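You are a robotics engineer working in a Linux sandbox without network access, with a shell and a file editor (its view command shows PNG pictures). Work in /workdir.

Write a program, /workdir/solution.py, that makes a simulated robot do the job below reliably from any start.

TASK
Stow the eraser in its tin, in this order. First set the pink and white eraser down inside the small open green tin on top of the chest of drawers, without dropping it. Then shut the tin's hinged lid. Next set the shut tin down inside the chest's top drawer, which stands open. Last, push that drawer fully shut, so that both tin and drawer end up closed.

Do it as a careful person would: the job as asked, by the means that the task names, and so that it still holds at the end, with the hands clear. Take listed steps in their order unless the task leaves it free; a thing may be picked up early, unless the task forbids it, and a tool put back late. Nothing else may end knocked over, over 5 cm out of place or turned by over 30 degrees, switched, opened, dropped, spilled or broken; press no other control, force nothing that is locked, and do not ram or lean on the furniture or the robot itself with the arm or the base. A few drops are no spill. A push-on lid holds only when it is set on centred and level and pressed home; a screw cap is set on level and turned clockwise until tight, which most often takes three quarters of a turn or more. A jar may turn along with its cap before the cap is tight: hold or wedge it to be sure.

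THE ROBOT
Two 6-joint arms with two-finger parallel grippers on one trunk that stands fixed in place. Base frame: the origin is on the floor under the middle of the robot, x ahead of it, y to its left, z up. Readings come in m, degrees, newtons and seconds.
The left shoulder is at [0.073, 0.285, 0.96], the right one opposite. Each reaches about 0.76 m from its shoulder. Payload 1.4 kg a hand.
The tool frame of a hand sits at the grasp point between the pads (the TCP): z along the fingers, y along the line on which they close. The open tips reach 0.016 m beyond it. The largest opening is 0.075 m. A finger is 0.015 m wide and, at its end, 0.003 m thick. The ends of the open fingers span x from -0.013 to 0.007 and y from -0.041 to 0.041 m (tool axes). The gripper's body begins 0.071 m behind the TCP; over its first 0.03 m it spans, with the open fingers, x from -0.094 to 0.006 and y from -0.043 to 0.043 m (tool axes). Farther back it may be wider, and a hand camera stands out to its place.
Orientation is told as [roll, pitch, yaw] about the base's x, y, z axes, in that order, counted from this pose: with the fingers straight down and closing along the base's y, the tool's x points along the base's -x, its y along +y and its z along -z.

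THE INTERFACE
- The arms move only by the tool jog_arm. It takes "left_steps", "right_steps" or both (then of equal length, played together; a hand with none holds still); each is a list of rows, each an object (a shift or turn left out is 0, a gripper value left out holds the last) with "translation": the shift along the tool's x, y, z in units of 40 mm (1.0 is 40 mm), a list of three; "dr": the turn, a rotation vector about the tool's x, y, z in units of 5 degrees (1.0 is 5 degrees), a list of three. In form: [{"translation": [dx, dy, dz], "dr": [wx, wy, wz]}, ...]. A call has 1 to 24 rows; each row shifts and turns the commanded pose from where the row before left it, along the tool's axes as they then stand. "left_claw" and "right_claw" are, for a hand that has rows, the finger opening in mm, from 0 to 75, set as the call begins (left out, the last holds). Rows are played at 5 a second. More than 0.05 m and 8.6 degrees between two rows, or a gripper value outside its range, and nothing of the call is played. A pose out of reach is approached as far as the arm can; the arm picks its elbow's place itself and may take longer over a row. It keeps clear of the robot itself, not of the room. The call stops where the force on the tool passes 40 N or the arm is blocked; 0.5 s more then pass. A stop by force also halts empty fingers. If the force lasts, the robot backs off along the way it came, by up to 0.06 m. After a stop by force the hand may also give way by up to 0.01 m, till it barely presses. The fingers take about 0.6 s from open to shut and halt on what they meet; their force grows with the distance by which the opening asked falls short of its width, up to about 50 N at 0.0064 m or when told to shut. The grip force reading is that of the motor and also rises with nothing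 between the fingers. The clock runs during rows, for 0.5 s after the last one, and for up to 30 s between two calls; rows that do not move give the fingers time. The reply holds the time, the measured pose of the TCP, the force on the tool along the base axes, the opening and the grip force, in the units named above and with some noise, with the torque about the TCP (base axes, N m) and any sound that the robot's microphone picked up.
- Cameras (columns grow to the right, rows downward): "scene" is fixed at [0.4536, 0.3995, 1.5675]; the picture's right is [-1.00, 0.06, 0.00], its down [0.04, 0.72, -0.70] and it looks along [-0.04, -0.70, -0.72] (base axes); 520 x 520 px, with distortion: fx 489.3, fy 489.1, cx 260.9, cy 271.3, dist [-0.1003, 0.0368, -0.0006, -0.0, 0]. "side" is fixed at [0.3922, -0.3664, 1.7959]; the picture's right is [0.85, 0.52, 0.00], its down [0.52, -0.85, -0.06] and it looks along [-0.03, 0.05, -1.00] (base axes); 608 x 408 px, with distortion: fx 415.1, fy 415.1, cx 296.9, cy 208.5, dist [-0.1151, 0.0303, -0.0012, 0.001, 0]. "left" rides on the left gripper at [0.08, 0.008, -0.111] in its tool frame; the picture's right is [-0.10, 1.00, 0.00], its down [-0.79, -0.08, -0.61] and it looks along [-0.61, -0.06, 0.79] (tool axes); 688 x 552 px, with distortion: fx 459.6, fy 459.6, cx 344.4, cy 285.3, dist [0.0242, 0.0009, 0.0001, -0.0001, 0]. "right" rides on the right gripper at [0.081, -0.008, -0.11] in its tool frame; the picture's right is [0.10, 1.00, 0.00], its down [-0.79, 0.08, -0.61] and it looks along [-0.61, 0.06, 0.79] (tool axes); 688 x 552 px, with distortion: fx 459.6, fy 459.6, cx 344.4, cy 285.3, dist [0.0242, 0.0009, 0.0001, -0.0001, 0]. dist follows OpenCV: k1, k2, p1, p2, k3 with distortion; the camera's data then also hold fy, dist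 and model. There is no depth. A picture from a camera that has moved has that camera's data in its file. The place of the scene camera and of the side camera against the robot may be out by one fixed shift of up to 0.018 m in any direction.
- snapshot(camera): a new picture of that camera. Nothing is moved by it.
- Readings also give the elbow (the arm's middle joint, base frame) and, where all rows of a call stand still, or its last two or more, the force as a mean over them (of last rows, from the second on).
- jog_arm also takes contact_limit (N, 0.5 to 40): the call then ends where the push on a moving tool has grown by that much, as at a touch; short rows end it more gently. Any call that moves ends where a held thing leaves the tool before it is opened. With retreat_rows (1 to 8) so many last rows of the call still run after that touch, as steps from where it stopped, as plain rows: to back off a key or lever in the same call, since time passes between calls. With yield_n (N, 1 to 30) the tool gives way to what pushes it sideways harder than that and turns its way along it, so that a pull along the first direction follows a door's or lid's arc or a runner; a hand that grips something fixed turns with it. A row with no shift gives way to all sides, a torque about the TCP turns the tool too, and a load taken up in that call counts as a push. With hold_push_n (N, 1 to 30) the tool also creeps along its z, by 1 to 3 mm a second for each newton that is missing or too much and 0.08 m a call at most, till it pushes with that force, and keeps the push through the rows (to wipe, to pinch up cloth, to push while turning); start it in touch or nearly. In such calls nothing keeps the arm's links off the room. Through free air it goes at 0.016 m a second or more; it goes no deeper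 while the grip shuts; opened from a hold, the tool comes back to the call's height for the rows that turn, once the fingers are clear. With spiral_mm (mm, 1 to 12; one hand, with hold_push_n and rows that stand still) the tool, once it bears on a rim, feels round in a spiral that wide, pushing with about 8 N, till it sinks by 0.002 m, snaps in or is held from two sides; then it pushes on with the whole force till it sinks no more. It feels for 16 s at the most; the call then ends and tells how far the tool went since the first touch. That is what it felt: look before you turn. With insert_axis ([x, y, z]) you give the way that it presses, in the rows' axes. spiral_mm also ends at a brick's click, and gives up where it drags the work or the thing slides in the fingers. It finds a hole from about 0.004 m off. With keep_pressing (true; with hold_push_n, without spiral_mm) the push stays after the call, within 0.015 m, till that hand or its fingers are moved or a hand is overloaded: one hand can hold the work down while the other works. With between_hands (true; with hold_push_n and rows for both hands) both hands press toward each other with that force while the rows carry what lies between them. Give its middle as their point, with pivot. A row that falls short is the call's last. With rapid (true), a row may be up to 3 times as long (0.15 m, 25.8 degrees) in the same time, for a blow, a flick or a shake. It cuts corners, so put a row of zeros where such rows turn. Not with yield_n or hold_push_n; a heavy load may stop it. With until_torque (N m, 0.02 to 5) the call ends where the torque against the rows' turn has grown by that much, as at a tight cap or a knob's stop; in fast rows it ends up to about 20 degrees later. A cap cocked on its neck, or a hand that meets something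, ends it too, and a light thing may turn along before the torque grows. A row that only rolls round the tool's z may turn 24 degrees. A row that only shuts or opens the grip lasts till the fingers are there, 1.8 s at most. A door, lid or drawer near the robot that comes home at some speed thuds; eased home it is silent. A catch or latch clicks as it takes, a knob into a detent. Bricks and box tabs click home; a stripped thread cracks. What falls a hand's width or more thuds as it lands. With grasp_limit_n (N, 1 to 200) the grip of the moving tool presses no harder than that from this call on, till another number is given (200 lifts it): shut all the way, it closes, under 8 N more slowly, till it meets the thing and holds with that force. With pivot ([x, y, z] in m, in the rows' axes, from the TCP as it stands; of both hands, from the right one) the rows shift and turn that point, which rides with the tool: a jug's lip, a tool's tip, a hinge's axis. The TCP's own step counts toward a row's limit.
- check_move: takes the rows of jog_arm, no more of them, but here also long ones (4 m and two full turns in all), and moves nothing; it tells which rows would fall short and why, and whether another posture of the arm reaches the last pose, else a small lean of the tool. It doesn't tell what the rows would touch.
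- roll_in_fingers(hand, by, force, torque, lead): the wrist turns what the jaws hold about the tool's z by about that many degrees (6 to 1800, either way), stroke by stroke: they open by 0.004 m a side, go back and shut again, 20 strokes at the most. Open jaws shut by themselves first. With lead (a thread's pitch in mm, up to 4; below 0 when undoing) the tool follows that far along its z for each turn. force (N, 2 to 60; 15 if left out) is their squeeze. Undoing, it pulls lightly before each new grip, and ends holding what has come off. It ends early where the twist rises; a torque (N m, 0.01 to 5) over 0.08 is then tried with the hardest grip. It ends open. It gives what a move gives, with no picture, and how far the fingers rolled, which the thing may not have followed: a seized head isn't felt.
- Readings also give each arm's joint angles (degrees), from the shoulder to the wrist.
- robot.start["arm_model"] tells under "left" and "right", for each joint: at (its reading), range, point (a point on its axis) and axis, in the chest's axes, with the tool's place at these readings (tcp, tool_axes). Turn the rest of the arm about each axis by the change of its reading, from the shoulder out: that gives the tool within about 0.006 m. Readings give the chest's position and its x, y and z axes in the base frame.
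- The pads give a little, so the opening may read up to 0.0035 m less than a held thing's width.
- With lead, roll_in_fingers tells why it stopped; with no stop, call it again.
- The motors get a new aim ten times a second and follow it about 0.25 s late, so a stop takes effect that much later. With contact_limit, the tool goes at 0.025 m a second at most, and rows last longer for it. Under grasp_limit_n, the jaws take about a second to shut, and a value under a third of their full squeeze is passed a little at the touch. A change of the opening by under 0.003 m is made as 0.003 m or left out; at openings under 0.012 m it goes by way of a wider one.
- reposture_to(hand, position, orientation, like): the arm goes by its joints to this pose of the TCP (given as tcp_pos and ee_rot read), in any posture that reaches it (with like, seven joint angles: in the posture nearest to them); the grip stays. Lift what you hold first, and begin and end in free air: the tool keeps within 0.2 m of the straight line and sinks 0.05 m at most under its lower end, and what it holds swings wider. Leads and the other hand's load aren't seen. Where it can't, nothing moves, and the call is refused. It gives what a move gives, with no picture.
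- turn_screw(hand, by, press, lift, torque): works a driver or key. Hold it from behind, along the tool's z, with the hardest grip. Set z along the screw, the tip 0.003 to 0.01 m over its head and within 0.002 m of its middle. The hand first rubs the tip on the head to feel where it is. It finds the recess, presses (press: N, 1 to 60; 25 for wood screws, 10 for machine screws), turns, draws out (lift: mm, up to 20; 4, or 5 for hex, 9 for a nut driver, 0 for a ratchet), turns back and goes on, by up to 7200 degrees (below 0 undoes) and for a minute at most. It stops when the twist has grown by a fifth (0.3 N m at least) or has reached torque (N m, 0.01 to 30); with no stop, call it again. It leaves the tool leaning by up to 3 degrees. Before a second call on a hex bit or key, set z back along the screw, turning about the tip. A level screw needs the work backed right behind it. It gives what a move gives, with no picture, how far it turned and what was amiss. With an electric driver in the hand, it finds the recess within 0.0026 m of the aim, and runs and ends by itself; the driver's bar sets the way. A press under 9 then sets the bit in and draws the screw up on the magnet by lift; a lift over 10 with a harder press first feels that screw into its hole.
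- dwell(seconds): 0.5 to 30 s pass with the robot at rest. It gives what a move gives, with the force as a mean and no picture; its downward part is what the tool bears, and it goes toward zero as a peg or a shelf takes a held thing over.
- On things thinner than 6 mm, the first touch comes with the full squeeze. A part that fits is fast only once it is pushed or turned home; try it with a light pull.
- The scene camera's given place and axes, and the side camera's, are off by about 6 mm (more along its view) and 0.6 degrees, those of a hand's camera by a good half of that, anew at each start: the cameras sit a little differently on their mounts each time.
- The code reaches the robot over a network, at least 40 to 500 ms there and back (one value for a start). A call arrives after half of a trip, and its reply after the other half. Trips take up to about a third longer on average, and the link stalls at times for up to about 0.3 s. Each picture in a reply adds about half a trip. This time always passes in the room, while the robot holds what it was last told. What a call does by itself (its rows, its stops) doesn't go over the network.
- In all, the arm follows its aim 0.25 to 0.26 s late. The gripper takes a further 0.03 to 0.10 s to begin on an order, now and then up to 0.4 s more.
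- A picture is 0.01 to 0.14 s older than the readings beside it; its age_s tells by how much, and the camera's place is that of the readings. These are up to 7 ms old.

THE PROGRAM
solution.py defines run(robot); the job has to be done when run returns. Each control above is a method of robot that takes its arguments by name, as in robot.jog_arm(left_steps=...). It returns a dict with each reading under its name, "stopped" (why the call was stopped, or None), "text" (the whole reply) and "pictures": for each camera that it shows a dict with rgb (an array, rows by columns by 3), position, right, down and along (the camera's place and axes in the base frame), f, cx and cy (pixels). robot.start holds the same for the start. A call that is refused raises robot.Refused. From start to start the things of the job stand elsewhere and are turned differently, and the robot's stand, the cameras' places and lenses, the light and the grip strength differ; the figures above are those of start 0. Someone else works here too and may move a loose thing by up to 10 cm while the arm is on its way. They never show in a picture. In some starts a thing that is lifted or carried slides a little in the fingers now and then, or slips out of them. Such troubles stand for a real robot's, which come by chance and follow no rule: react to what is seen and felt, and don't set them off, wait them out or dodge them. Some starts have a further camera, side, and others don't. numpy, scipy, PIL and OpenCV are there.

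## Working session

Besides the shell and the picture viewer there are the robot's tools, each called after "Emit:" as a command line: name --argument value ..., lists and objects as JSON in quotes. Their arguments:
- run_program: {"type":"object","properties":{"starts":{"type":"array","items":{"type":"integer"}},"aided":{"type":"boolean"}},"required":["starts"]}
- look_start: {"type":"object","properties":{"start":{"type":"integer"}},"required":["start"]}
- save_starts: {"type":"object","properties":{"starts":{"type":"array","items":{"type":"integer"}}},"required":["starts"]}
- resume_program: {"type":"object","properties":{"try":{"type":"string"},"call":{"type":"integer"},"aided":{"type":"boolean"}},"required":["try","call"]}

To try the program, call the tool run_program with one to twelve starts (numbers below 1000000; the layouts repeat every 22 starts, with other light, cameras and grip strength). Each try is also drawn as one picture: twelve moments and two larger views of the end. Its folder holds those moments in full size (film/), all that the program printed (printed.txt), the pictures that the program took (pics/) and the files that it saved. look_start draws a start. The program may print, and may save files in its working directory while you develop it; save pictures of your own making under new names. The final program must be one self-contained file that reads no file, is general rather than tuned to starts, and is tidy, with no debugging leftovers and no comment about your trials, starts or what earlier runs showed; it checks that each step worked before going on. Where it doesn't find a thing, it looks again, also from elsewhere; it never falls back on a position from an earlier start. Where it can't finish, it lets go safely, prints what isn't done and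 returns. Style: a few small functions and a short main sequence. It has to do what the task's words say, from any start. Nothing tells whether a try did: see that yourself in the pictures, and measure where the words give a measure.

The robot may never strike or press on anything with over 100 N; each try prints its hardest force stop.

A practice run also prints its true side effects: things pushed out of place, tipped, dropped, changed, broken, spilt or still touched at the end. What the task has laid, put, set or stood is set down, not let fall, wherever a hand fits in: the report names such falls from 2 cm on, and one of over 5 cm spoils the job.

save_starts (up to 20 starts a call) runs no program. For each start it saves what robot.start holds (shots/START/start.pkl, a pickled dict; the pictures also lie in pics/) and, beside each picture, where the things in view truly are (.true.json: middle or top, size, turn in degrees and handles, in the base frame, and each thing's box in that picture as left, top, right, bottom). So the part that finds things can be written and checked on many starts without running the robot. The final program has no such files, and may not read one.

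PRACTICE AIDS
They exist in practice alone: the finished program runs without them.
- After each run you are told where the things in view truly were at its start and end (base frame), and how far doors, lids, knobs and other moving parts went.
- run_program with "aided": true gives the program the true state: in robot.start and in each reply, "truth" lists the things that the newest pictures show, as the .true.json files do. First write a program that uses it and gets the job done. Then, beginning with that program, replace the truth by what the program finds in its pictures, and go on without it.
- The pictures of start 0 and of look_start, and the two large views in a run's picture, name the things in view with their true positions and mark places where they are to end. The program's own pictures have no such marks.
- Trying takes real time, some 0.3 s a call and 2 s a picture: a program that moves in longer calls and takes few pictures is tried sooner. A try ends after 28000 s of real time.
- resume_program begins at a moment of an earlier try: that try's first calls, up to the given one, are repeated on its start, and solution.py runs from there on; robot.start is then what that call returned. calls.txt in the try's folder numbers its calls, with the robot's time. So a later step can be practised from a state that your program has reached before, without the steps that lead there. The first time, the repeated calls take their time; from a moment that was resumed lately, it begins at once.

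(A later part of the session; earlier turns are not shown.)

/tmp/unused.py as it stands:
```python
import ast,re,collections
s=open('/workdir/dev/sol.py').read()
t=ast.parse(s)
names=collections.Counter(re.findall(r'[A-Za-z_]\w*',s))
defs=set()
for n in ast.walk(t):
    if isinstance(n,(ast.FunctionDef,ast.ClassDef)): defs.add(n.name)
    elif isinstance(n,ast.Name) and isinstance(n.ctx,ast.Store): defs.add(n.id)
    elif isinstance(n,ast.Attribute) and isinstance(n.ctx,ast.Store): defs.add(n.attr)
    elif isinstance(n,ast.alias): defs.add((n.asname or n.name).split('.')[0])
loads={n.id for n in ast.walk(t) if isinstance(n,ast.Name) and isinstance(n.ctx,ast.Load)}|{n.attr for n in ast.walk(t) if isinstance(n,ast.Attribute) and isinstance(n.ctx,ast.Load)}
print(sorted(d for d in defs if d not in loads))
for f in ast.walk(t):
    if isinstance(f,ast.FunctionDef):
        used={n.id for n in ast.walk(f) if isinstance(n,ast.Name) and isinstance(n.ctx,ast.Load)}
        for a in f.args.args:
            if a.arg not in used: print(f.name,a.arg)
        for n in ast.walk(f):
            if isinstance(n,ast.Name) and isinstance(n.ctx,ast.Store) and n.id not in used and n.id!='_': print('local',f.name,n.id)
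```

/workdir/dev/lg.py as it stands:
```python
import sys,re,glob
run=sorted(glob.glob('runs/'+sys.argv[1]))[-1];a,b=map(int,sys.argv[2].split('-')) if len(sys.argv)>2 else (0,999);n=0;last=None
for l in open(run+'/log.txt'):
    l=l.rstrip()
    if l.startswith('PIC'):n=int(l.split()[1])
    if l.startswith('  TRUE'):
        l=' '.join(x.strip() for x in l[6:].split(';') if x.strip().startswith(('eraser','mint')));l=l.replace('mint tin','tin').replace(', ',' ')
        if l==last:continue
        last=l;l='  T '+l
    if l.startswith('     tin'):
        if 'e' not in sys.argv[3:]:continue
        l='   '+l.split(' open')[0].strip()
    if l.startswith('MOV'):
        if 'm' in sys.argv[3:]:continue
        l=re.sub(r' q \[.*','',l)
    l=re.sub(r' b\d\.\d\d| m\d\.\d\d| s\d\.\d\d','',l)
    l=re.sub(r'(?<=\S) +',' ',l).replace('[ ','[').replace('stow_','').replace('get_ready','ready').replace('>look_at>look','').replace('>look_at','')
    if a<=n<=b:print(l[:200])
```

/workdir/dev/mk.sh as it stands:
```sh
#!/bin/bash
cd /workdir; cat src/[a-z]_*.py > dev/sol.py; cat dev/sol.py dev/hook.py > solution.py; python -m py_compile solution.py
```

```bash
cd /workdir; for r in 45 51 56 46 60 63; do echo "== $r"; grep FORCED runs/029_start$r/log.txt | tail -1; python dev/lg.py 029_start$r 0-99 2>/dev/null | grep -E "eraser>pick_up>settle|GRIP eraser>pick_up 0|release|aside" | grep -v "tin>" | cut -c1-140 | head -7; done
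```

```text
== 45
FORCED [-14.7 -35.1  18.6] 12 10 -48
MOV eraser>pick_up>settle t61 ok at [128.3 -307.2 25.6] [-14. -35.6 -37.7] err [1.6 0.7 5.1] F [0.1 -0.6 1.3] w 45.9
MOV eraser>pick_up>settle t62 ok at [126.3 -307.5 20. ] [-14.9 -34.9 -36.9] err [-0.4 0.4 -0.7] F [-5.4 -0.5 0.9] w 45.9
GRIP eraser>pick_up 0.0 w 23.1
GRIP eraser>set_down>release 26.6 w 27.0
== 51
FORCED [ -25.9  -45.  -161.1] 18 0 -48
MOV eraser>pick_up>settle t57 ok at [125.7 -308.8 23. ] [-25.8 -44.9 73.5] err [-0. -1.1 1.5] F [-2.2 0.4 2.4] w 46.1
GRIP eraser>pick_up 0.0 w 23.5
GRIP eraser>set_down>release 27.0 w 27.4
== 56
FORCED [-17.4  23.   -7. ] 16 0 -48
MOV eraser>pick_up>settle t63 ok at [238.1 -263.8 24.8] [-17.2 23.2 105.1] err [-0.9 -2. 1.8] F [0.1 -0.4 2.5] w 46.0
GRIP eraser>pick_up 0.0 w 23.7
GRIP eraser>set_down>release 27.2 w 27.6
== 46
FORCED [ 20.6 -28.4 169.9] 18 0 -30
MOV eraser>pick_up>settle t54 ok at [213. -365.3 24.8] [20.7 -28.4 25.9] err [-0.7 1.2 1.7] F [4. -2. 1.7] w 46.0
GRIP eraser>pick_up 0.0 w 23.5
GRIP eraser>set_down>release 27.0 w 26.5
== 60
FORCED [ 20.6 -28.4  -0.1] 18 10 -30
MOV eraser>pick_up>settle t58 ok at [216.4 -269.2 25. ] [20.5 -28.6 10.1] err [0.5 -1.5 2. ] F [0.1 0.8 1.6] w 46.0
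GRIP eraser>pick_up 0.0 w 24.0
GRIP eraser>set_down>release 27.5 w 28.0
== 63
FORCED [-18.3 -28.7   9. ] 16 0 -30
MOV eraser>pick_up>settle t52 ok at [259. -226.9 23.6] [-17.6 -28.3 76.6] err [-2.8 -0.6 1.3] F [-5.7 -0.9 1.8] w 46.0
GRIP eraser>pick_up 0.0 w 22.6
GRIP eraser>set_down>release 26.5 w 26.5
```

```bash
cd /workdir; bash dev/mk.sh; cp dev/sol.py solution.py; cp -r src dev/src_030; python /tmp/unused.py; grep -c "DEV\|_log\|truth" solution.py; md5sum solution.py
```

```text
['_', '__getitem__', '__init__']
0
d7a1a4162b801fb3303b9dfecefcec52  solution.py
```

Emit:
run_program --starts '[244,245,246,247,248,249,250,251,252,253,254,255]'

```text
start 244: the program ran to its end; ended at 159 s after 83 calls; force stops 0; side effects: none; picture: runs/030_start244/film.png
truly, at the start (base frame, m): eraser middle [0.368, -0.706, 0.806], turned 171.0 degrees; mint tin top [0.429, -0.55, 0.802], turned -9.0 degrees; mint tin lid middle [0.44, -0.516, 0.849], turned to 105.0 degrees (shut 0.0, open 105.0); mint tin middle [0.429, -0.55, 0.813], turned -19.0 degrees; top chest drawer inside top [0.5, -0.33, 0.653], turned -135.0 degrees; top chest drawer middle [0.458, -0.288, 0.679], slid to 0.17 (shut 0.0, open 0.343); mug middle [0.502, -0.742, 0.847], turned 165.0 degrees
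truly, at the end (base frame, m): eraser middle [0.539, -0.373, 0.663], turned -135.0 degrees; mint tin top [0.537, -0.374, 0.654], turned 55.0 degrees; mint tin lid middle [0.537, -0.374, 0.683], turned to -0.0 degrees (shut 0.0, open 105.0); mint tin middle [0.537, -0.374, 0.666], turned 45.0 degrees; top chest drawer middle [0.578, -0.408, 0.679], slid to -0.0 (shut 0.0, open 0.343); face towel middle [0.636, -0.367, 0.803], its own corners [[0.841, -0.362, 0.803], [0.64, -0.171, 0.806], [0.44, -0.371, 0.803], [0.646, -0.562, 0.803]], 100% lying open; wash bowl middle [0.75, -0.134, 0.83], turned 135.0 degrees; hairbrush middle [0.756, -0.318, 0.673], turned -135.0 degrees; stapler middle [0.622, -0.622, 0.816], turned 145.0 degrees; second chest drawer middle [0.577, -0.408, 0.515], slid to 0.0 (shut 0.0, open 0.343); stapler arm middle [0.621, -0.621, 0.841], turned to -0.0 degrees (shut 0.0, open 9.0)
truly, parts that move: mint tin lid turns from 0 (shut) to 105 (open) degrees: 105 at the start, -0 to 105 on the way, -0 at the end; top chest drawer slides from 0 (shut) to 343 (open) mm: 170 at the start, 0 to 170 on the way, -0 at the end; stapler arm turns from 0 (shut) to 9 (open) degrees: -0 at the start, -0 to -0 on the way, -0 at the end; third chest drawer slides from 0 (shut) to 343 (open) mm: 0 at the start, 0 to 0 on the way, 0 at the end; second chest drawer slides from 0 (shut) to 343 (open) mm: 0 at the start, 0 to 0 on the way, 0 at the end
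Done: the eraser is in the shut tin, and the tin in the shut drawer.

start 245: the program ran to its end; ended at 182 s after 83 calls; force stops 0; side effects: none; picture: runs/030_start245/film.png
truly, at the start (base frame, m): eraser middle [0.405, -0.48, 0.806], turned 80.0 degrees; mint tin top [0.449, -0.35, 0.802], turned 151.0 degrees; mint tin lid middle [0.427, -0.378, 0.849], turned to 105.0 degrees (shut 0.0, open 105.0); mint tin middle [0.449, -0.35, 0.813], turned 141.0 degrees; top chest drawer inside top [0.571, -0.189, 0.653], turned -135.0 degrees; top chest drawer middle [0.528, -0.147, 0.679], slid to 0.17 (shut 0.0, open 0.343); mug middle [0.573, -0.601, 0.847], turned 165.0 degrees; stapler middle [0.693, -0.481, 0.816], turned 145.0 degrees; stapler arm middle [0.692, -0.48, 0.841], turned to -0.0 degrees (shut 0.0, open 9.0)
truly, at the end (base frame, m): eraser middle [0.541, -0.304, 0.663], turned -133.0 degrees; mint tin top [0.54, -0.302, 0.654], turned -125.0 degrees; mint tin lid middle [0.54, -0.302, 0.683], turned to -0.0 degrees (shut 0.0, open 105.0); mint tin middle [0.54, -0.302, 0.666], turned -135.0 degrees; top chest drawer middle [0.649, -0.267, 0.679], slid to -0.0 (shut 0.0, open 0.343); face towel middle [0.707, -0.226, 0.803], its own corners [[0.912, -0.221, 0.803], [0.711, -0.029, 0.806], [0.51, -0.229, 0.803], [0.716, -0.421, 0.803]], 100% lying open; wash bowl middle [0.82, 0.007, 0.83], turned 135.0 degrees; hairbrush middle [0.827, -0.176, 0.673], turned -135.0 degrees; stapler middle [0.693, -0.481, 0.816], turned 145.0 degrees; second chest drawer middle [0.648, -0.266, 0.515], slid to 0.0 (shut 0.0, open 0.343); stapler arm middle [0.692, -0.48, 0.841], turned to -0.0 degrees (shut 0.0, open 9.0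)
truly, parts that move: mint tin lid turns from 0 (shut) to 105 (open) degrees: 105 at the start, -0 to 105 on the way, -0 at the end; top chest drawer slides from 0 (shut) to 343 (open) mm: 170 at the start, 0 to 170 on the way, -0 at the end; stapler arm turns from 0 (shut) to 9 (open) degrees: -0 at the start, -0 to -0 on the way, -0 at the end; second chest drawer slides from 0 (shut) to 343 (open) mm: 0 at the start, 0 to 0 on the way, 0 at the end; third chest drawer slides from 0 (shut) to 343 (open) mm: 0 at the start, 0 to 0 on the way, 0 at the end
Done: the eraser is in the shut tin, and the tin in the shut drawer.

start 246: the program ran to its end; ended at 174 s after 110 calls; force stops 0; side effects: none; picture: runs/030_start246/film.png
truly, at the start (base frame, m): eraser middle [0.464, -0.478, 0.806], turned 16.0 degrees; mint tin top [0.578, -0.429, 0.802], turned -30.0 degrees; mint tin lid middle [0.602, -0.401, 0.849], turned to 105.0 degrees (shut 0.0, open 105.0); mint tin middle [0.578, -0.429, 0.813], turned -40.0 degrees; top chest drawer inside top [0.571, -0.26, 0.653], turned -135.0 degrees; top chest drawer middle [0.528, -0.217, 0.679], slid to 0.17 (shut 0.0, open 0.343)
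truly, at the end (base frame, m): eraser middle [0.538, -0.377, 0.663], turned 45.0 degrees; mint tin top [0.539, -0.374, 0.654], turned 56.0 degrees; mint tin lid middle [0.539, -0.374, 0.683], turned to -0.0 degrees (shut 0.0, open 105.0); mint tin middle [0.539, -0.374, 0.666], turned 46.0 degrees; top chest drawer middle [0.649, -0.337, 0.679], slid to -0.0 (shut 0.0, open 0.343); face towel middle [0.707, -0.296, 0.803], its own corners [[0.912, -0.292, 0.803], [0.711, -0.1, 0.806], [0.51, -0.3, 0.803], [0.716, -0.491, 0.803]], 100% lying open; wash bowl middle [0.82, -0.064, 0.83], turned 135.0 degrees; hairbrush middle [0.827, -0.247, 0.673], turned -135.0 degrees; stapler middle [0.693, -0.552, 0.816], turned 145.0 degrees; second chest drawer middle [0.648, -0.337, 0.515], slid to 0.0 (shut 0.0, open 0.343); stapler arm middle [0.692, -0.551, 0.841], turned to -0.0 degrees (shut 0.0, open 9.0)
truly, parts that move: mint tin lid turns from 0 (shut) to 105 (open) degrees: 105 at the start, -0 to 105 on the way, -0 at the end; top chest drawer slides from 0 (shut) to 343 (open) mm: 170 at the start, 0 to 170 on the way, -0 at the end; stapler arm turns from 0 (shut) to 9 (open) degrees: -0 at the start, -0 to -0 on the way, -0 at the end; second chest drawer slides from 0 (shut) to 343 (open) mm: 0 at the start, 0 to 0 on the way, 0 at the end; third chest drawer slides from 0 (shut) to 343 (open) mm: 0 at the start, 0 to 0 on the way, 0 at the end
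Trying again: the tin is not where it was
Trying again: the tin is not where it was
Done: the eraser is in the shut tin, and the tin in the shut drawer.

start 247: the program ran to its end; ended at 174 s after 91 calls; force stops 0; side effects: none; picture: runs/030_start247/film.png
truly, at the start (base frame, m): eraser middle [0.272, -0.674, 0.806], turned -82.0 degrees; mint tin top [0.233, -0.501, 0.802], turned 80.0 degrees; mint tin lid middle [0.2, -0.488, 0.849], turned to 105.0 degrees (shut 0.0, open 105.0); mint tin middle [0.233, -0.501, 0.813], turned 70.0 degrees; top chest drawer inside top [0.429, -0.33, 0.653], turned -135.0 degrees; top chest drawer middle [0.387, -0.288, 0.679], slid to 0.17 (shut 0.0, open 0.343); mug middle [0.431, -0.742, 0.847], turned 165.0 degrees; stapler middle [0.552, -0.622, 0.816], turned 145.0 degrees; stapler arm middle [0.55, -0.621, 0.841], turned to -0.0 degrees (shut 0.0, open 9.0); wash bowl middle [0.679, -0.134, 0.83], turned 135.0 degrees
truly, at the end (base frame, m): eraser middle [0.435, -0.405, 0.663], turned 44.0 degrees; mint tin top [0.436, -0.405, 0.654], turned 56.0 degrees; mint tin lid middle [0.436, -0.405, 0.683], turned to -0.0 degrees (shut 0.0, open 105.0); mint tin middle [0.436, -0.405, 0.666], turned 46.0 degrees; top chest drawer middle [0.507, -0.408, 0.679], slid to -0.0 (shut 0.0, open 0.343); face towel middle [0.566, -0.367, 0.803], its own corners [[0.771, -0.362, 0.803], [0.57, -0.171, 0.806], [0.369, -0.371, 0.803], [0.575, -0.562, 0.803]], 100% lying open; wash bowl middle [0.679, -0.134, 0.83], turned 135.0 degrees; hairbrush middle [0.685, -0.317, 0.673], turned -135.0 degrees; second chest drawer middle [0.507, -0.408, 0.515], slid to 0.0 (shut 0.0, open 0.343); stapler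 middle [0.552, -0.622, 0.816], turned 145.0 degrees; paint box middle [0.82, -0.325, 0.808], turned -135.0 degrees; stapler arm middle [0.55, -0.621, 0.841], turned to -0.0 degrees (shut 0.0, open 9.0)
truly, parts that move: mint tin lid turns from 0 (shut) to 105 (open) degrees: 105 at the start, -0 to 105 on the way, -0 at the end; top chest drawer slides from 0 (shut) to 343 (open) mm: 170 at the start, 0 to 170 on the way, -0 at the end; stapler arm turns from 0 (shut) to 9 (open) degrees: -0 at the start, -0 to -0 on the way, -0 at the end; second chest drawer slides from 0 (shut) to 343 (open) mm: 0 at the start, 0 to 0 on the way, 0 at the end
Trying again: the eraser is not where it was
Done: the eraser is in the shut tin, and the tin in the shut drawer.

start 248: the program ran to its end; ended at 184 s after 83 calls; force stops 0; side effects: none; picture: runs/030_start248/film.png
truly, at the start (base frame, m): eraser middle [0.354, -0.647, 0.806], turned -16.0 degrees; mint tin top [0.491, -0.533, 0.802], turned 139.0 degrees; mint tin lid middle [0.463, -0.556, 0.849], turned to 105.0 degrees (shut 0.0, open 105.0); mint tin middle [0.491, -0.533, 0.813], turned 129.0 degrees; top chest drawer inside top [0.571, -0.33, 0.653], turned -135.0 degrees; top chest drawer middle [0.528, -0.288, 0.679], slid to 0.17 (shut 0.0, open 0.343)
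truly, at the end (base frame, m): eraser middle [0.543, -0.442, 0.663], turned 47.0 degrees; mint tin top [0.542, -0.442, 0.654], turned -124.0 degrees; mint tin lid middle [0.542, -0.442, 0.683], turned to -0.0 degrees (shut 0.0, open 105.0); mint tin middle [0.542, -0.442, 0.666], turned -134.0 degrees; top chest drawer middle [0.649, -0.408, 0.679], slid to -0.0 (shut 0.0, open 0.343); face towel middle [0.707, -0.367, 0.803], its own corners [[0.912, -0.362, 0.803], [0.711, -0.171, 0.806], [0.51, -0.371, 0.803], [0.716, -0.562, 0.803]], 100% lying open; wash bowl middle [0.82, -0.134, 0.83], turned 135.0 degrees; hairbrush middle [0.827, -0.318, 0.673], turned -135.0 degrees; stapler middle [0.693, -0.622, 0.816], turned 145.0 degrees; second chest drawer middle [0.648, -0.408, 0.515], slid to 0.0 (shut 0.0, open 0.343); stapler arm middle [0.692, -0.621, 0.841], turned to -0.0 degrees (shut 0.0, open 9.0)
truly, parts that move: mint tin lid turns from 0 (shut) to 105 (open) degrees: 105 at the start, -0 to 105 on the way, -0 at the end; top chest drawer slides from 0 (shut) to 343 (open) mm: 170 at the start, 0 to 170 on the way, -0 at the end; stapler arm turns from 0 (shut) to 9 (open) degrees: -0 at the start, -0 to -0 on the way, -0 at the end; second chest drawer slides from 0 (shut) to 343 (open) mm: 0 at the start, 0 to 0 on the way, 0 at the end; third chest drawer slides from 0 (shut) to 343 (open) mm: 0 at the start, 0 to 0 on the way, 0 at the end
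Done: the eraser is in the shut tin, and the tin in the shut drawer.

start 249: the program ran to its end; ended at 190 s after 89 calls; force stops 0; side effects: none; picture: runs/030_start249/film.png
truly, at the start (base frame, m): eraser middle [0.621, -0.328, 0.806], turned -126.0 degrees; mint tin top [0.517, -0.232, 0.802], turned 7.0 degrees; mint tin lid middle [0.519, -0.196, 0.849], turned to 105.0 degrees (shut 0.0, open 105.0); mint tin middle [0.517, -0.232, 0.813], turned -3.0 degrees; top chest drawer inside top [0.537, -0.03, 0.653], turned -90.0 degrees; top chest drawer middle [0.477, -0.03, 0.679], slid to 0.17 (shut 0.0, open 0.343); wash bowl middle [0.575, 0.285, 0.83], turned 180.0 degrees; hairbrush middle [0.538, 0.16, 0.673], turned -90.0 degrees; face towel middle [0.66, 0.04, 0.803], its own corners [[0.801, 0.188, 0.803], [0.524, 0.182, 0.806], [0.523, -0.101, 0.803], [0.804, -0.091, 0.803]], 100% lying open
truly, at the end (base frame, m): eraser middle [0.597, -0.132, 0.663], turned -91.0 degrees; mint tin lid middle [0.597, -0.131, 0.683], turned to -0.0 degrees (shut 0.0, open 105.0); mint tin middle [0.597, -0.131, 0.666], turned 90.0 degrees; top chest drawer middle [0.647, -0.03, 0.679], slid to -0.0 (shut 0.0, open 0.343); face towel middle [0.66, 0.04, 0.803], its own corners [[0.801, 0.188, 0.803], [0.524, 0.182, 0.806], [0.523, -0.101, 0.803], [0.804, -0.091, 0.803]], 100% lying open; wash bowl middle [0.575, 0.285, 0.83], turned 180.0 degrees; hairbrush middle [0.709, 0.16, 0.673], turned -90.0 degrees; stapler middle [0.83, -0.15, 0.816], turned -170.0 degrees; second chest drawer middle [0.647, -0.03, 0.515], slid to 0.0 (shut 0.0, open 0.343); stapler arm middle [0.829, -0.151, 0.841], turned to -0.0 degrees (shut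 0.0, open 9.0)
truly, parts that move: mint tin lid turns from 0 (shut) to 105 (open) degrees: 105 at the start, -0 to 105 on the way, -0 at the end; top chest drawer slides from 0 (shut) to 343 (open) mm: 170 at the start, 0 to 170 on the way, -0 at the end; stapler arm turns from 0 (shut) to 9 (open) degrees: -0 at the start, -0 to -0 on the way, -0 at the end; second chest drawer slides from 0 (shut) to 343 (open) mm: 0 at the start, 0 to 0 on the way, 0 at the end; third chest drawer slides from 0 (shut) to 343 (open) mm: 0 at the start, 0 to 0 on the way, 0 at the end
Done: the eraser is in the shut tin, and the tin in the shut drawer.

start 250: the program ran to its end; ended at 298 s after 125 calls; force stops 0; side effects: none; picture: runs/030_start250/film.png
truly, at the start (base frame, m): eraser middle [0.539, -0.257, 0.806], turned 49.0 degrees; mint tin top [0.533, -0.143, 0.802], turned 173.0 degrees; mint tin lid middle [0.522, -0.178, 0.849], turned to 105.0 degrees (shut 0.0, open 105.0); mint tin middle [0.533, -0.143, 0.813], turned 163.0 degrees; top chest drawer inside top [0.537, -0.03, 0.653], turned -90.0 degrees; top chest drawer middle [0.477, -0.03, 0.679], slid to 0.17 (shut 0.0, open 0.343); wash bowl middle [0.575, 0.285, 0.83], turned 180.0 degrees; hairbrush middle [0.538, 0.16, 0.673], turned -90.0 degrees; face towel middle [0.66, 0.04, 0.803], its own corners [[0.801, 0.188, 0.803], [0.524, 0.182, 0.806], [0.523, -0.101, 0.803], [0.804, -0.091, 0.803]], 100% lying open
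truly, at the end (base frame, m): eraser middle [0.608, -0.123, 0.663], turned -89.0 degrees; mint tin lid middle [0.608, -0.122, 0.683], turned to -0.0 degrees (shut 0.0, open 105.0); top chest drawer middle [0.647, -0.03, 0.679], slid to -0.0 (shut 0.0, open 0.343); face towel middle [0.66, 0.04, 0.803], its own corners [[0.801, 0.188, 0.803], [0.524, 0.182, 0.806], [0.523, -0.101, 0.803], [0.804, -0.091, 0.803]], 100% lying open; wash bowl middle [0.575, 0.285, 0.83], turned 180.0 degrees; hairbrush middle [0.709, 0.16, 0.673], turned -90.0 degrees; stapler middle [0.83, -0.15, 0.816], turned -170.0 degrees; stapler arm middle [0.829, -0.151, 0.841], turned to -0.0 degrees (shut 0.0, open 9.0)
truly, parts that move: mint tin lid turns from 0 (shut) to 105 (open) degrees: 105 at the start, -0 to 105 on the way, -0 at the end; top chest drawer slides from 0 (shut) to 343 (open) mm: 170 at the start, -0 to 170 on the way, -0 at the end; stapler arm turns from 0 (shut) to 9 (open) degrees: -0 at the start, -0 to -0 on the way, -0 at the end; second chest drawer slides from 0 (shut) to 343 (open) mm: 0 at the start, 0 to 0 on the way, 0 at the end; third chest drawer slides from 0 (shut) to 343 (open) mm: 0 at the start, 0 to 0 on the way, 0 at the end
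Not done: push the drawer shut

start 251: the program ran to its end; ended at 159 s after 84 calls; force stops 0; side effects: none; picture: runs/030_start251/film.png
truly, at the start (base frame, m): eraser middle [0.313, -0.6, 0.806], turned -100.0 degrees; mint tin top [0.411, -0.373, 0.802], turned -106.0 degrees; mint tin lid middle [0.443, -0.388, 0.849], turned to 105.0 degrees (shut 0.0, open 105.0); mint tin middle [0.411, -0.373, 0.813], turned -116.0 degrees; top chest drawer inside top [0.5, -0.26, 0.653], turned -135.0 degrees; top chest drawer middle [0.458, -0.217, 0.679], slid to 0.17 (shut 0.0, open 0.343); mug middle [0.502, -0.672, 0.847], turned 165.0 degrees; stapler arm middle [0.621, -0.551, 0.841], turned to -0.0 degrees (shut 0.0, open 9.0); stapler middle [0.622, -0.552, 0.816], turned 145.0 degrees; face towel middle [0.636, -0.296, 0.803], its own corners [[0.841, -0.292, 0.803], [0.64, -0.1, 0.806], [0.44, -0.3, 0.803], [0.646, -0.491, 0.803]], 100% lying open
truly, at the end (base frame, m): eraser middle [0.47, -0.371, 0.663], turned 46.0 degrees; mint tin lid middle [0.47, -0.371, 0.683], turned to -0.0 degrees (shut 0.0, open 105.0); mint tin middle [0.47, -0.371, 0.666], turned -135.0 degrees; top chest drawer middle [0.578, -0.337, 0.679], slid to -0.0 (shut 0.0, open 0.343); face towel middle [0.636, -0.296, 0.803], its own corners [[0.841, -0.292, 0.803], [0.64, -0.1, 0.806], [0.44, -0.3, 0.803], [0.646, -0.491, 0.803]], 100% lying open; wash bowl middle [0.75, -0.064, 0.83], turned 135.0 degrees; hairbrush middle [0.756, -0.247, 0.673], turned -135.0 degrees; second chest drawer middle [0.577, -0.337, 0.515], slid to 0.0 (shut 0.0, open 0.343); stapler middle [0.622, -0.552, 0.816], turned 145.0 degrees; stapler arm middle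 [0.621, -0.551, 0.841], turned to -0.0 degrees (shut 0.0, open 9.0)
truly, parts that move: mint tin lid turns from 0 (shut) to 105 (open) degrees: 105 at the start, -0 to 105 on the way, -0 at the end; top chest drawer slides from 0 (shut) to 343 (open) mm: 170 at the start, 0 to 170 on the way, -0 at the end; stapler arm turns from 0 (shut) to 9 (open) degrees: -0 at the start, -0 to -0 on the way, -0 at the end; second chest drawer slides from 0 (shut) to 343 (open) mm: 0 at the start, 0 to 0 on the way, 0 at the end; third chest drawer slides from 0 (shut) to 343 (open) mm: 0 at the start, 0 to 0 on the way, 0 at the end
Done: the eraser is in the shut tin, and the tin in the shut drawer.

start 252: the program ran to its end; ended at 180 s after 89 calls; force stops 0; side effects: none; picture: runs/030_start252/film.png
truly, at the start (base frame, m): eraser middle [0.525, -0.379, 0.806], turned 107.0 degrees; mint tin top [0.548, -0.201, 0.802], turned 20.0 degrees; mint tin lid middle [0.542, -0.166, 0.849], turned to 105.0 degrees (shut 0.0, open 105.0); mint tin middle [0.548, -0.201, 0.813], turned 10.0 degrees; top chest drawer inside top [0.537, -0.03, 0.653], turned -90.0 degrees; top chest drawer middle [0.477, -0.03, 0.679], slid to 0.17 (shut 0.0, open 0.343); wash bowl middle [0.575, 0.285, 0.83], turned 180.0 degrees; hairbrush middle [0.538, 0.16, 0.673], turned -90.0 degrees; face towel middle [0.66, 0.04, 0.803], its own corners [[0.801, 0.188, 0.803], [0.524, 0.182, 0.806], [0.523, -0.101, 0.803], [0.804, -0.091, 0.803]], 100% lying open
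truly, at the end (base frame, m): eraser middle [0.595, -0.131, 0.663], turned -90.0 degrees; mint tin lid middle [0.595, -0.129, 0.683], turned to -0.0 degrees (shut 0.0, open 105.0); mint tin middle [0.595, -0.129, 0.666], turned 90.0 degrees; top chest drawer middle [0.647, -0.03, 0.679], slid to -0.0 (shut 0.0, open 0.343); face towel middle [0.66, 0.04, 0.803], its own corners [[0.801, 0.188, 0.803], [0.524, 0.182, 0.806], [0.523, -0.101, 0.803], [0.804, -0.091, 0.803]], 100% lying open; wash bowl middle [0.575, 0.285, 0.83], turned 180.0 degrees; hairbrush middle [0.709, 0.16, 0.673], turned -90.0 degrees; stapler middle [0.83, -0.15, 0.816], turned -170.0 degrees; second chest drawer middle [0.647, -0.03, 0.515], slid to 0.0 (shut 0.0, open 0.343); stapler arm middle [0.829, -0.151, 0.841], turned to -0.0 degrees (shut 0.0, open 9.0); sponge middle [0.791, 0.447, 1.066]
truly, parts that move: mint tin lid turns from 0 (shut) to 105 (open) degrees: 105 at the start, -0 to 105 on the way, -0 at the end; top chest drawer slides from 0 (shut) to 343 (open) mm: 170 at the start, 0 to 170 on the way, -0 at the end; stapler arm turns from 0 (shut) to 9 (open) degrees: -0 at the start, -0 to -0 on the way, -0 at the end; second chest drawer slides from 0 (shut) to 343 (open) mm: 0 at the start, 0 to 0 on the way, 0 at the end; third chest drawer slides from 0 (shut) to 343 (open) mm: 0 at the start, 0 to 0 on the way, 0 at the end
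Done: the eraser is in the shut tin, and the tin in the shut drawer.

start 253: the program ran to its end; ended at 185 s after 88 calls; force stops 0; side effects: none; picture: runs/030_start253/film.png
truly, at the start (base frame, m): eraser middle [0.28, -0.628, 0.806], turned -147.0 degrees; mint tin top [0.487, -0.489, 0.802], turned 174.0 degrees; mint tin lid middle [0.477, -0.523, 0.849], turned to 105.0 degrees (shut 0.0, open 105.0); mint tin middle [0.487, -0.489, 0.813], turned 164.0 degrees; top chest drawer inside top [0.5, -0.33, 0.653], turned -135.0 degrees; top chest drawer middle [0.458, -0.288, 0.679], slid to 0.17 (shut 0.0, open 0.343); face towel middle [0.636, -0.367, 0.803], its own corners [[0.841, -0.362, 0.803], [0.64, -0.171, 0.806], [0.44, -0.371, 0.803], [0.646, -0.562, 0.803]], 100% lying open
truly, at the end (base frame, m): eraser middle [0.475, -0.44, 0.663], turned 45.0 degrees; mint tin top [0.474, -0.442, 0.654], turned -125.0 degrees; mint tin lid middle [0.474, -0.442, 0.683], turned to -0.0 degrees (shut 0.0, open 105.0); mint tin middle [0.474, -0.442, 0.666], turned -135.0 degrees; top chest drawer middle [0.578, -0.408, 0.679], slid to -0.0 (shut 0.0, open 0.343); face towel middle [0.636, -0.367, 0.803], its own corners [[0.841, -0.362, 0.803], [0.64, -0.171, 0.806], [0.44, -0.371, 0.803], [0.646, -0.562, 0.803]], 100% lying open; wash bowl middle [0.75, -0.134, 0.83], turned 135.0 degrees; hairbrush middle [0.756, -0.318, 0.673], turned -135.0 degrees; stapler middle [0.622, -0.622, 0.816], turned 145.0 degrees; second chest drawer middle [0.577, -0.408, 0.515], slid to 0.0 (shut 0.0, open 0.343); stapler arm middle [0.621, -0.621, 0.841], turned to -0.0 degrees (shut 0.0, open 9.0)
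truly, parts that move: mint tin lid turns from 0 (shut) to 105 (open) degrees: 105 at the start, -0 to 105 on the way, -0 at the end; top chest drawer slides from 0 (shut) to 343 (open) mm: 170 at the start, 0 to 170 on the way, -0 at the end; stapler arm turns from 0 (shut) to 9 (open) degrees: -0 at the start, -0 to -0 on the way, -0 at the end; third chest drawer slides from 0 (shut) to 343 (open) mm: 0 at the start, 0 to 0 on the way, 0 at the end; second chest drawer slides from 0 (shut) to 343 (open) mm: 0 at the start, 0 to 0 on the way, 0 at the end
Done: the eraser is in the shut tin, and the tin in the shut drawer.

start 254: the program ran to its end; ended at 171 s after 85 calls; force stops 0; side effects: none; picture: runs/030_start254/film.png
truly, at the start (base frame, m): eraser middle [0.547, -0.576, 0.806], turned 68.0 degrees; mint tin top [0.515, -0.475, 0.802], turned -68.0 degrees; mint tin lid middle [0.55, -0.468, 0.849], turned to 105.0 degrees (shut 0.0, open 105.0); mint tin middle [0.515, -0.475, 0.813], turned -78.0 degrees; top chest drawer inside top [0.571, -0.33, 0.653], turned -135.0 degrees; top chest drawer middle [0.528, -0.288, 0.679], slid to 0.17 (shut 0.0, open 0.343)
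truly, at the end (base frame, m): eraser middle [0.473, -0.512, 0.663], turned 43.0 degrees; mint tin lid middle [0.472, -0.512, 0.683], turned to -0.0 degrees (shut 0.0, open 105.0); mint tin middle [0.472, -0.512, 0.666], turned -137.0 degrees; top chest drawer middle [0.649, -0.408, 0.679], slid to -0.0 (shut 0.0, open 0.343); face towel middle [0.707, -0.367, 0.803], its own corners [[0.912, -0.362, 0.803], [0.711, -0.171, 0.806], [0.51, -0.371, 0.803], [0.716, -0.562, 0.803]], 100% lying open; wash bowl middle [0.82, -0.134, 0.83], turned 135.0 degrees; hairbrush middle [0.827, -0.317, 0.673], turned -135.0 degrees; stapler middle [0.693, -0.622, 0.816], turned 145.0 degrees; second chest drawer middle [0.648, -0.408, 0.515], slid to 0.0 (shut 0.0, open 0.343); stapler arm middle [0.692, -0.621, 0.841], turned to -0.0 degrees (shut 0.0, open 9.0)
truly, parts that move: mint tin lid turns from 0 (shut) to 105 (open) degrees: 105 at the start, -0 to 105 on the way, -0 at the end; top chest drawer slides from 0 (shut) to 343 (open) mm: 170 at the start, 0 to 170 on the way, -0 at the end; stapler arm turns from 0 (shut) to 9 (open) degrees: -0 at the start, -0 to -0 on the way, -0 at the end; second chest drawer slides from 0 (shut) to 343 (open) mm: 0 at the start, 0 to 0 on the way, 0 at the end; third chest drawer slides from 0 (shut) to 343 (open) mm: 0 at the start, 0 to 0 on the way, 0 at the end
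Done: the eraser is in the shut tin, and the tin in the shut drawer.

start 255: the program ran to its end; ended at 183 s after 87 calls; force stops 0; side effects: none; picture: runs/030_start255/film.png
truly, at the start (base frame, m): eraser middle [0.342, -0.583, 0.806], turned 43.0 degrees; mint tin top [0.448, -0.613, 0.802], turned 95.0 degrees; mint tin lid middle [0.412, -0.61, 0.849], turned to 105.0 degrees (shut 0.0, open 105.0); mint tin middle [0.448, -0.613, 0.813], turned 85.0 degrees; top chest drawer inside top [0.5, -0.401, 0.653], turned -135.0 degrees; top chest drawer middle [0.458, -0.359, 0.679], slid to 0.17 (shut 0.0, open 0.343)
truly, at the end (base frame, m): eraser middle [0.469, -0.513, 0.663], turned -132.0 degrees; mint tin lid middle [0.469, -0.514, 0.683], turned to -0.0 degrees (shut 0.0, open 105.0); mint tin middle [0.469, -0.514, 0.666], turned -134.0 degrees; top chest drawer middle [0.578, -0.479, 0.679], slid to -0.0 (shut 0.0, open 0.343); face towel middle [0.636, -0.438, 0.803], its own corners [[0.841, -0.433, 0.803], [0.64, -0.241, 0.806], [0.44, -0.441, 0.803], [0.646, -0.633, 0.803]], 100% lying open; wash bowl middle [0.75, -0.205, 0.83], turned 135.0 degrees; hairbrush middle [0.756, -0.388, 0.673], turned -135.0 degrees; stapler middle [0.622, -0.693, 0.816], turned 145.0 degrees; second chest drawer middle [0.577, -0.478, 0.515], slid to 0.0 (shut 0.0, open 0.343); stapler arm middle [0.621, -0.692, 0.841], turned to -0.0 degrees (shut 0.0, open 9.0)
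truly, parts that move: mint tin lid turns from 0 (shut) to 105 (open) degrees: 105 at the start, -0 to 105 on the way, -0 at the end; top chest drawer slides from 0 (shut) to 343 (open) mm: 170 at the start, 0 to 170 on the way, -0 at the end; stapler arm turns from 0 (shut) to 9 (open) degrees: -0 at the start, -0 to -0 on the way, -0 at the end; second chest drawer slides from 0 (shut) to 343 (open) mm: 0 at the start, 0 to 0 on the way, 0 at the end; third chest drawer slides from 0 (shut) to 343 (open) mm: 0 at the start, 0 to 0 on the way, 0 at the end
Done: the eraser is in the shut tin, and the tin in the shut drawer.
```

```bash
cd /workdir; bash dev/mk.sh; awk '{printf "%s:%s%s ", $1,$2,substr($4,1,1)}' runs/030_start250/calls.txt | cut -c600-; echo; awk '{printf "%s:%s%s ", $1,$2,substr($4,1,1)}' runs/030_start246/calls.txt | cut -c300-
```

```text
6.9j 67:150.7j 68:152.4j 69:152.8s 70:157.2j 71:157.7s 72:159.7j 73:160.3s 74:161.3s 75:162.1s 76:166.7j 77:169.6j 78:171.7j 79:174.1j 80:177.2j 81:177.6s 82:183.7j 83:190.8j 84:194.1j 85:200.1j 86:202.4j 87:204.2j 88:206.6j 89:209.8j 90:212.2j 91:214.6j 92:216.6j 93:219.0j 94:222.3j 95:224.8j 96:227.0j 97:228.7j 98:231.1j 99:234.2j 100:236.7j 101:238.8j 102:240.8j 103:243.1j 104:246.3j 105:248.8j 106:250.9j 107:252.6j 108:255.0j 109:258.1j 110:260.6j 111:262.7j 112:264.5j 113:266.9j 114:270.1j 115:272.5j 116:274.9j 117:276.8j 118:279.2j 119:282.4j 120:284.9j 121:287.3j 122:289.0j 123:291.4j 124:294.6j 125:297.4j 

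.6j 36:43.7s 37:47.0j 38:48.1j 39:51.5j 40:53.1j 41:53.1s 42:56.3j 43:56.4s 44:56.8s 45:57.1s 46:57.5s 47:57.8s 48:60.4j 49:60.4s 50:62.9j 51:63.0s 52:63.4s 53:63.7s 54:64.2s 55:64.5s 56:67.0j 57:67.0s 58:69.4j 59:69.5s 60:71.0j 61:71.1s 62:73.1j 63:75.2j 64:77.0j 65:78.9j 66:79.9j 67:80.0s 68:82.5j 69:86.8j 70:88.9j 71:89.0s 72:92.2j 73:96.4j 74:98.4j 75:99.7j 76:101.3j 77:102.9j 78:105.0j 79:107.7j 80:107.7s 81:111.1j 82:111.2s 83:114.5j 84:118.5j 85:118.6s 86:121.5j 87:121.6s 88:124.6j 89:125.8j 90:128.9j 91:130.5j 92:130.6s 93:134.7j 94:134.8s 95:136.4j 96:136.4s 97:140.5j 98:142.5j 99:144.4j 100:146.4j 101:149.2j 102:149.2s 103:154.6j 104:159.4j 105:164.8j 106:166.7j 107:168.1j 108:169.4j 109:171.4j 110:174.2j 
```

Emit:
run_program --starts '[250,246]' --aided true

```text
start 250: the program ran to its end; ended at 296 s after 122 calls; force stops 0; side effects: none; picture: runs/031_start250/film.png
truly, at the start (base frame, m): eraser middle [0.539, -0.257, 0.806], turned 49.0 degrees; mint tin top [0.533, -0.143, 0.802], turned 173.0 degrees; mint tin lid middle [0.522, -0.178, 0.849], turned to 105.0 degrees (shut 0.0, open 105.0); mint tin middle [0.533, -0.143, 0.813], turned 163.0 degrees; top chest drawer inside top [0.537, -0.03, 0.653], turned -90.0 degrees; top chest drawer middle [0.477, -0.03, 0.679], slid to 0.17 (shut 0.0, open 0.343); wash bowl middle [0.575, 0.285, 0.83], turned 180.0 degrees; hairbrush middle [0.538, 0.16, 0.673], turned -90.0 degrees; face towel middle [0.66, 0.04, 0.803], its own corners [[0.801, 0.188, 0.803], [0.524, 0.182, 0.806], [0.523, -0.101, 0.803], [0.804, -0.091, 0.803]], 100% lying open
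truly, at the end (base frame, m): eraser middle [0.603, -0.124, 0.663], turned -86.0 degrees; mint tin lid middle [0.605, -0.123, 0.683], turned to -0.0 degrees (shut 0.0, open 105.0); mint tin middle [0.605, -0.123, 0.666], turned 91.0 degrees; top chest drawer middle [0.647, -0.03, 0.679], slid to -0.0 (shut 0.0, open 0.343); face towel middle [0.66, 0.04, 0.803], its own corners [[0.801, 0.188, 0.803], [0.524, 0.182, 0.806], [0.523, -0.101, 0.803], [0.804, -0.091, 0.803]], 100% lying open; wash bowl middle [0.575, 0.285, 0.83], turned 180.0 degrees; hairbrush middle [0.71, 0.16, 0.673], turned -90.0 degrees; stapler middle [0.83, -0.15, 0.816], turned -170.0 degrees; stapler arm middle [0.829, -0.151, 0.841], turned to -0.0 degrees (shut 0.0, open 9.0)
truly, parts that move: mint tin lid turns from 0 (shut) to 105 (open) degrees: 105 at the start, -0 to 105 on the way, -0 at the end; top chest drawer slides from 0 (shut) to 343 (open) mm: 170 at the start, -0 to 170 on the way, -0 at the end; stapler arm turns from 0 (shut) to 9 (open) degrees: -0 at the start, -0 to -0 on the way, -0 at the end; second chest drawer slides from 0 (shut) to 343 (open) mm: 0 at the start, 0 to 0 on the way, 0 at the end; third chest drawer slides from 0 (shut) to 343 (open) mm: 0 at the start, 0 to 0 on the way, 0 at the end
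Not done: push the drawer shut

start 246: the program ran to its end; ended at 162 s after 94 calls; force stops 0; side effects: none; picture: runs/031_start246/film.png
truly, at the start (base frame, m): eraser middle [0.464, -0.478, 0.806], turned 16.0 degrees; mint tin top [0.578, -0.429, 0.802], turned -30.0 degrees; mint tin lid middle [0.602, -0.401, 0.849], turned to 105.0 degrees (shut 0.0, open 105.0); mint tin middle [0.578, -0.429, 0.813], turned -40.0 degrees; top chest drawer inside top [0.571, -0.26, 0.653], turned -135.0 degrees; top chest drawer middle [0.528, -0.217, 0.679], slid to 0.17 (shut 0.0, open 0.343)
truly, at the end (base frame, m): eraser middle [0.541, -0.371, 0.663], turned 44.0 degrees; mint tin top [0.54, -0.375, 0.654], turned 55.0 degrees; mint tin lid middle [0.54, -0.375, 0.683], turned to -0.0 degrees (shut 0.0, open 105.0); mint tin middle [0.54, -0.375, 0.666], turned 45.0 degrees; top chest drawer middle [0.649, -0.337, 0.679], slid to -0.0 (shut 0.0, open 0.343); face towel middle [0.707, -0.296, 0.803], its own corners [[0.912, -0.292, 0.803], [0.711, -0.1, 0.806], [0.51, -0.3, 0.803], [0.716, -0.491, 0.803]], 100% lying open; wash bowl middle [0.82, -0.064, 0.83], turned 135.0 degrees; hairbrush middle [0.827, -0.247, 0.673], turned -135.0 degrees; stapler middle [0.693, -0.552, 0.816], turned 145.0 degrees; second chest drawer middle [0.648, -0.337, 0.515], slid to 0.0 (shut 0.0, open 0.343); stapler arm middle [0.692, -0.551, 0.841], turned to -0.0 degrees (shut 0.0, open 9.0)
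truly, parts that move: mint tin lid turns from 0 (shut) to 105 (open) degrees: 105 at the start, -0 to 105 on the way, -0 at the end; top chest drawer slides from 0 (shut) to 343 (open) mm: 170 at the start, 0 to 170 on the way, -0 at the end; stapler arm turns from 0 (shut) to 9 (open) degrees: -0 at the start, -0 to -0 on the way, -0 at the end; second chest drawer slides from 0 (shut) to 343 (open) mm: 0 at the start, 0 to 0 on the way, 0 at the end; third chest drawer slides from 0 (shut) to 343 (open) mm: 0 at the start, 0 to 0 on the way, 0 at the end
Done: the eraser is in the shut tin, and the tin in the shut drawer.
```

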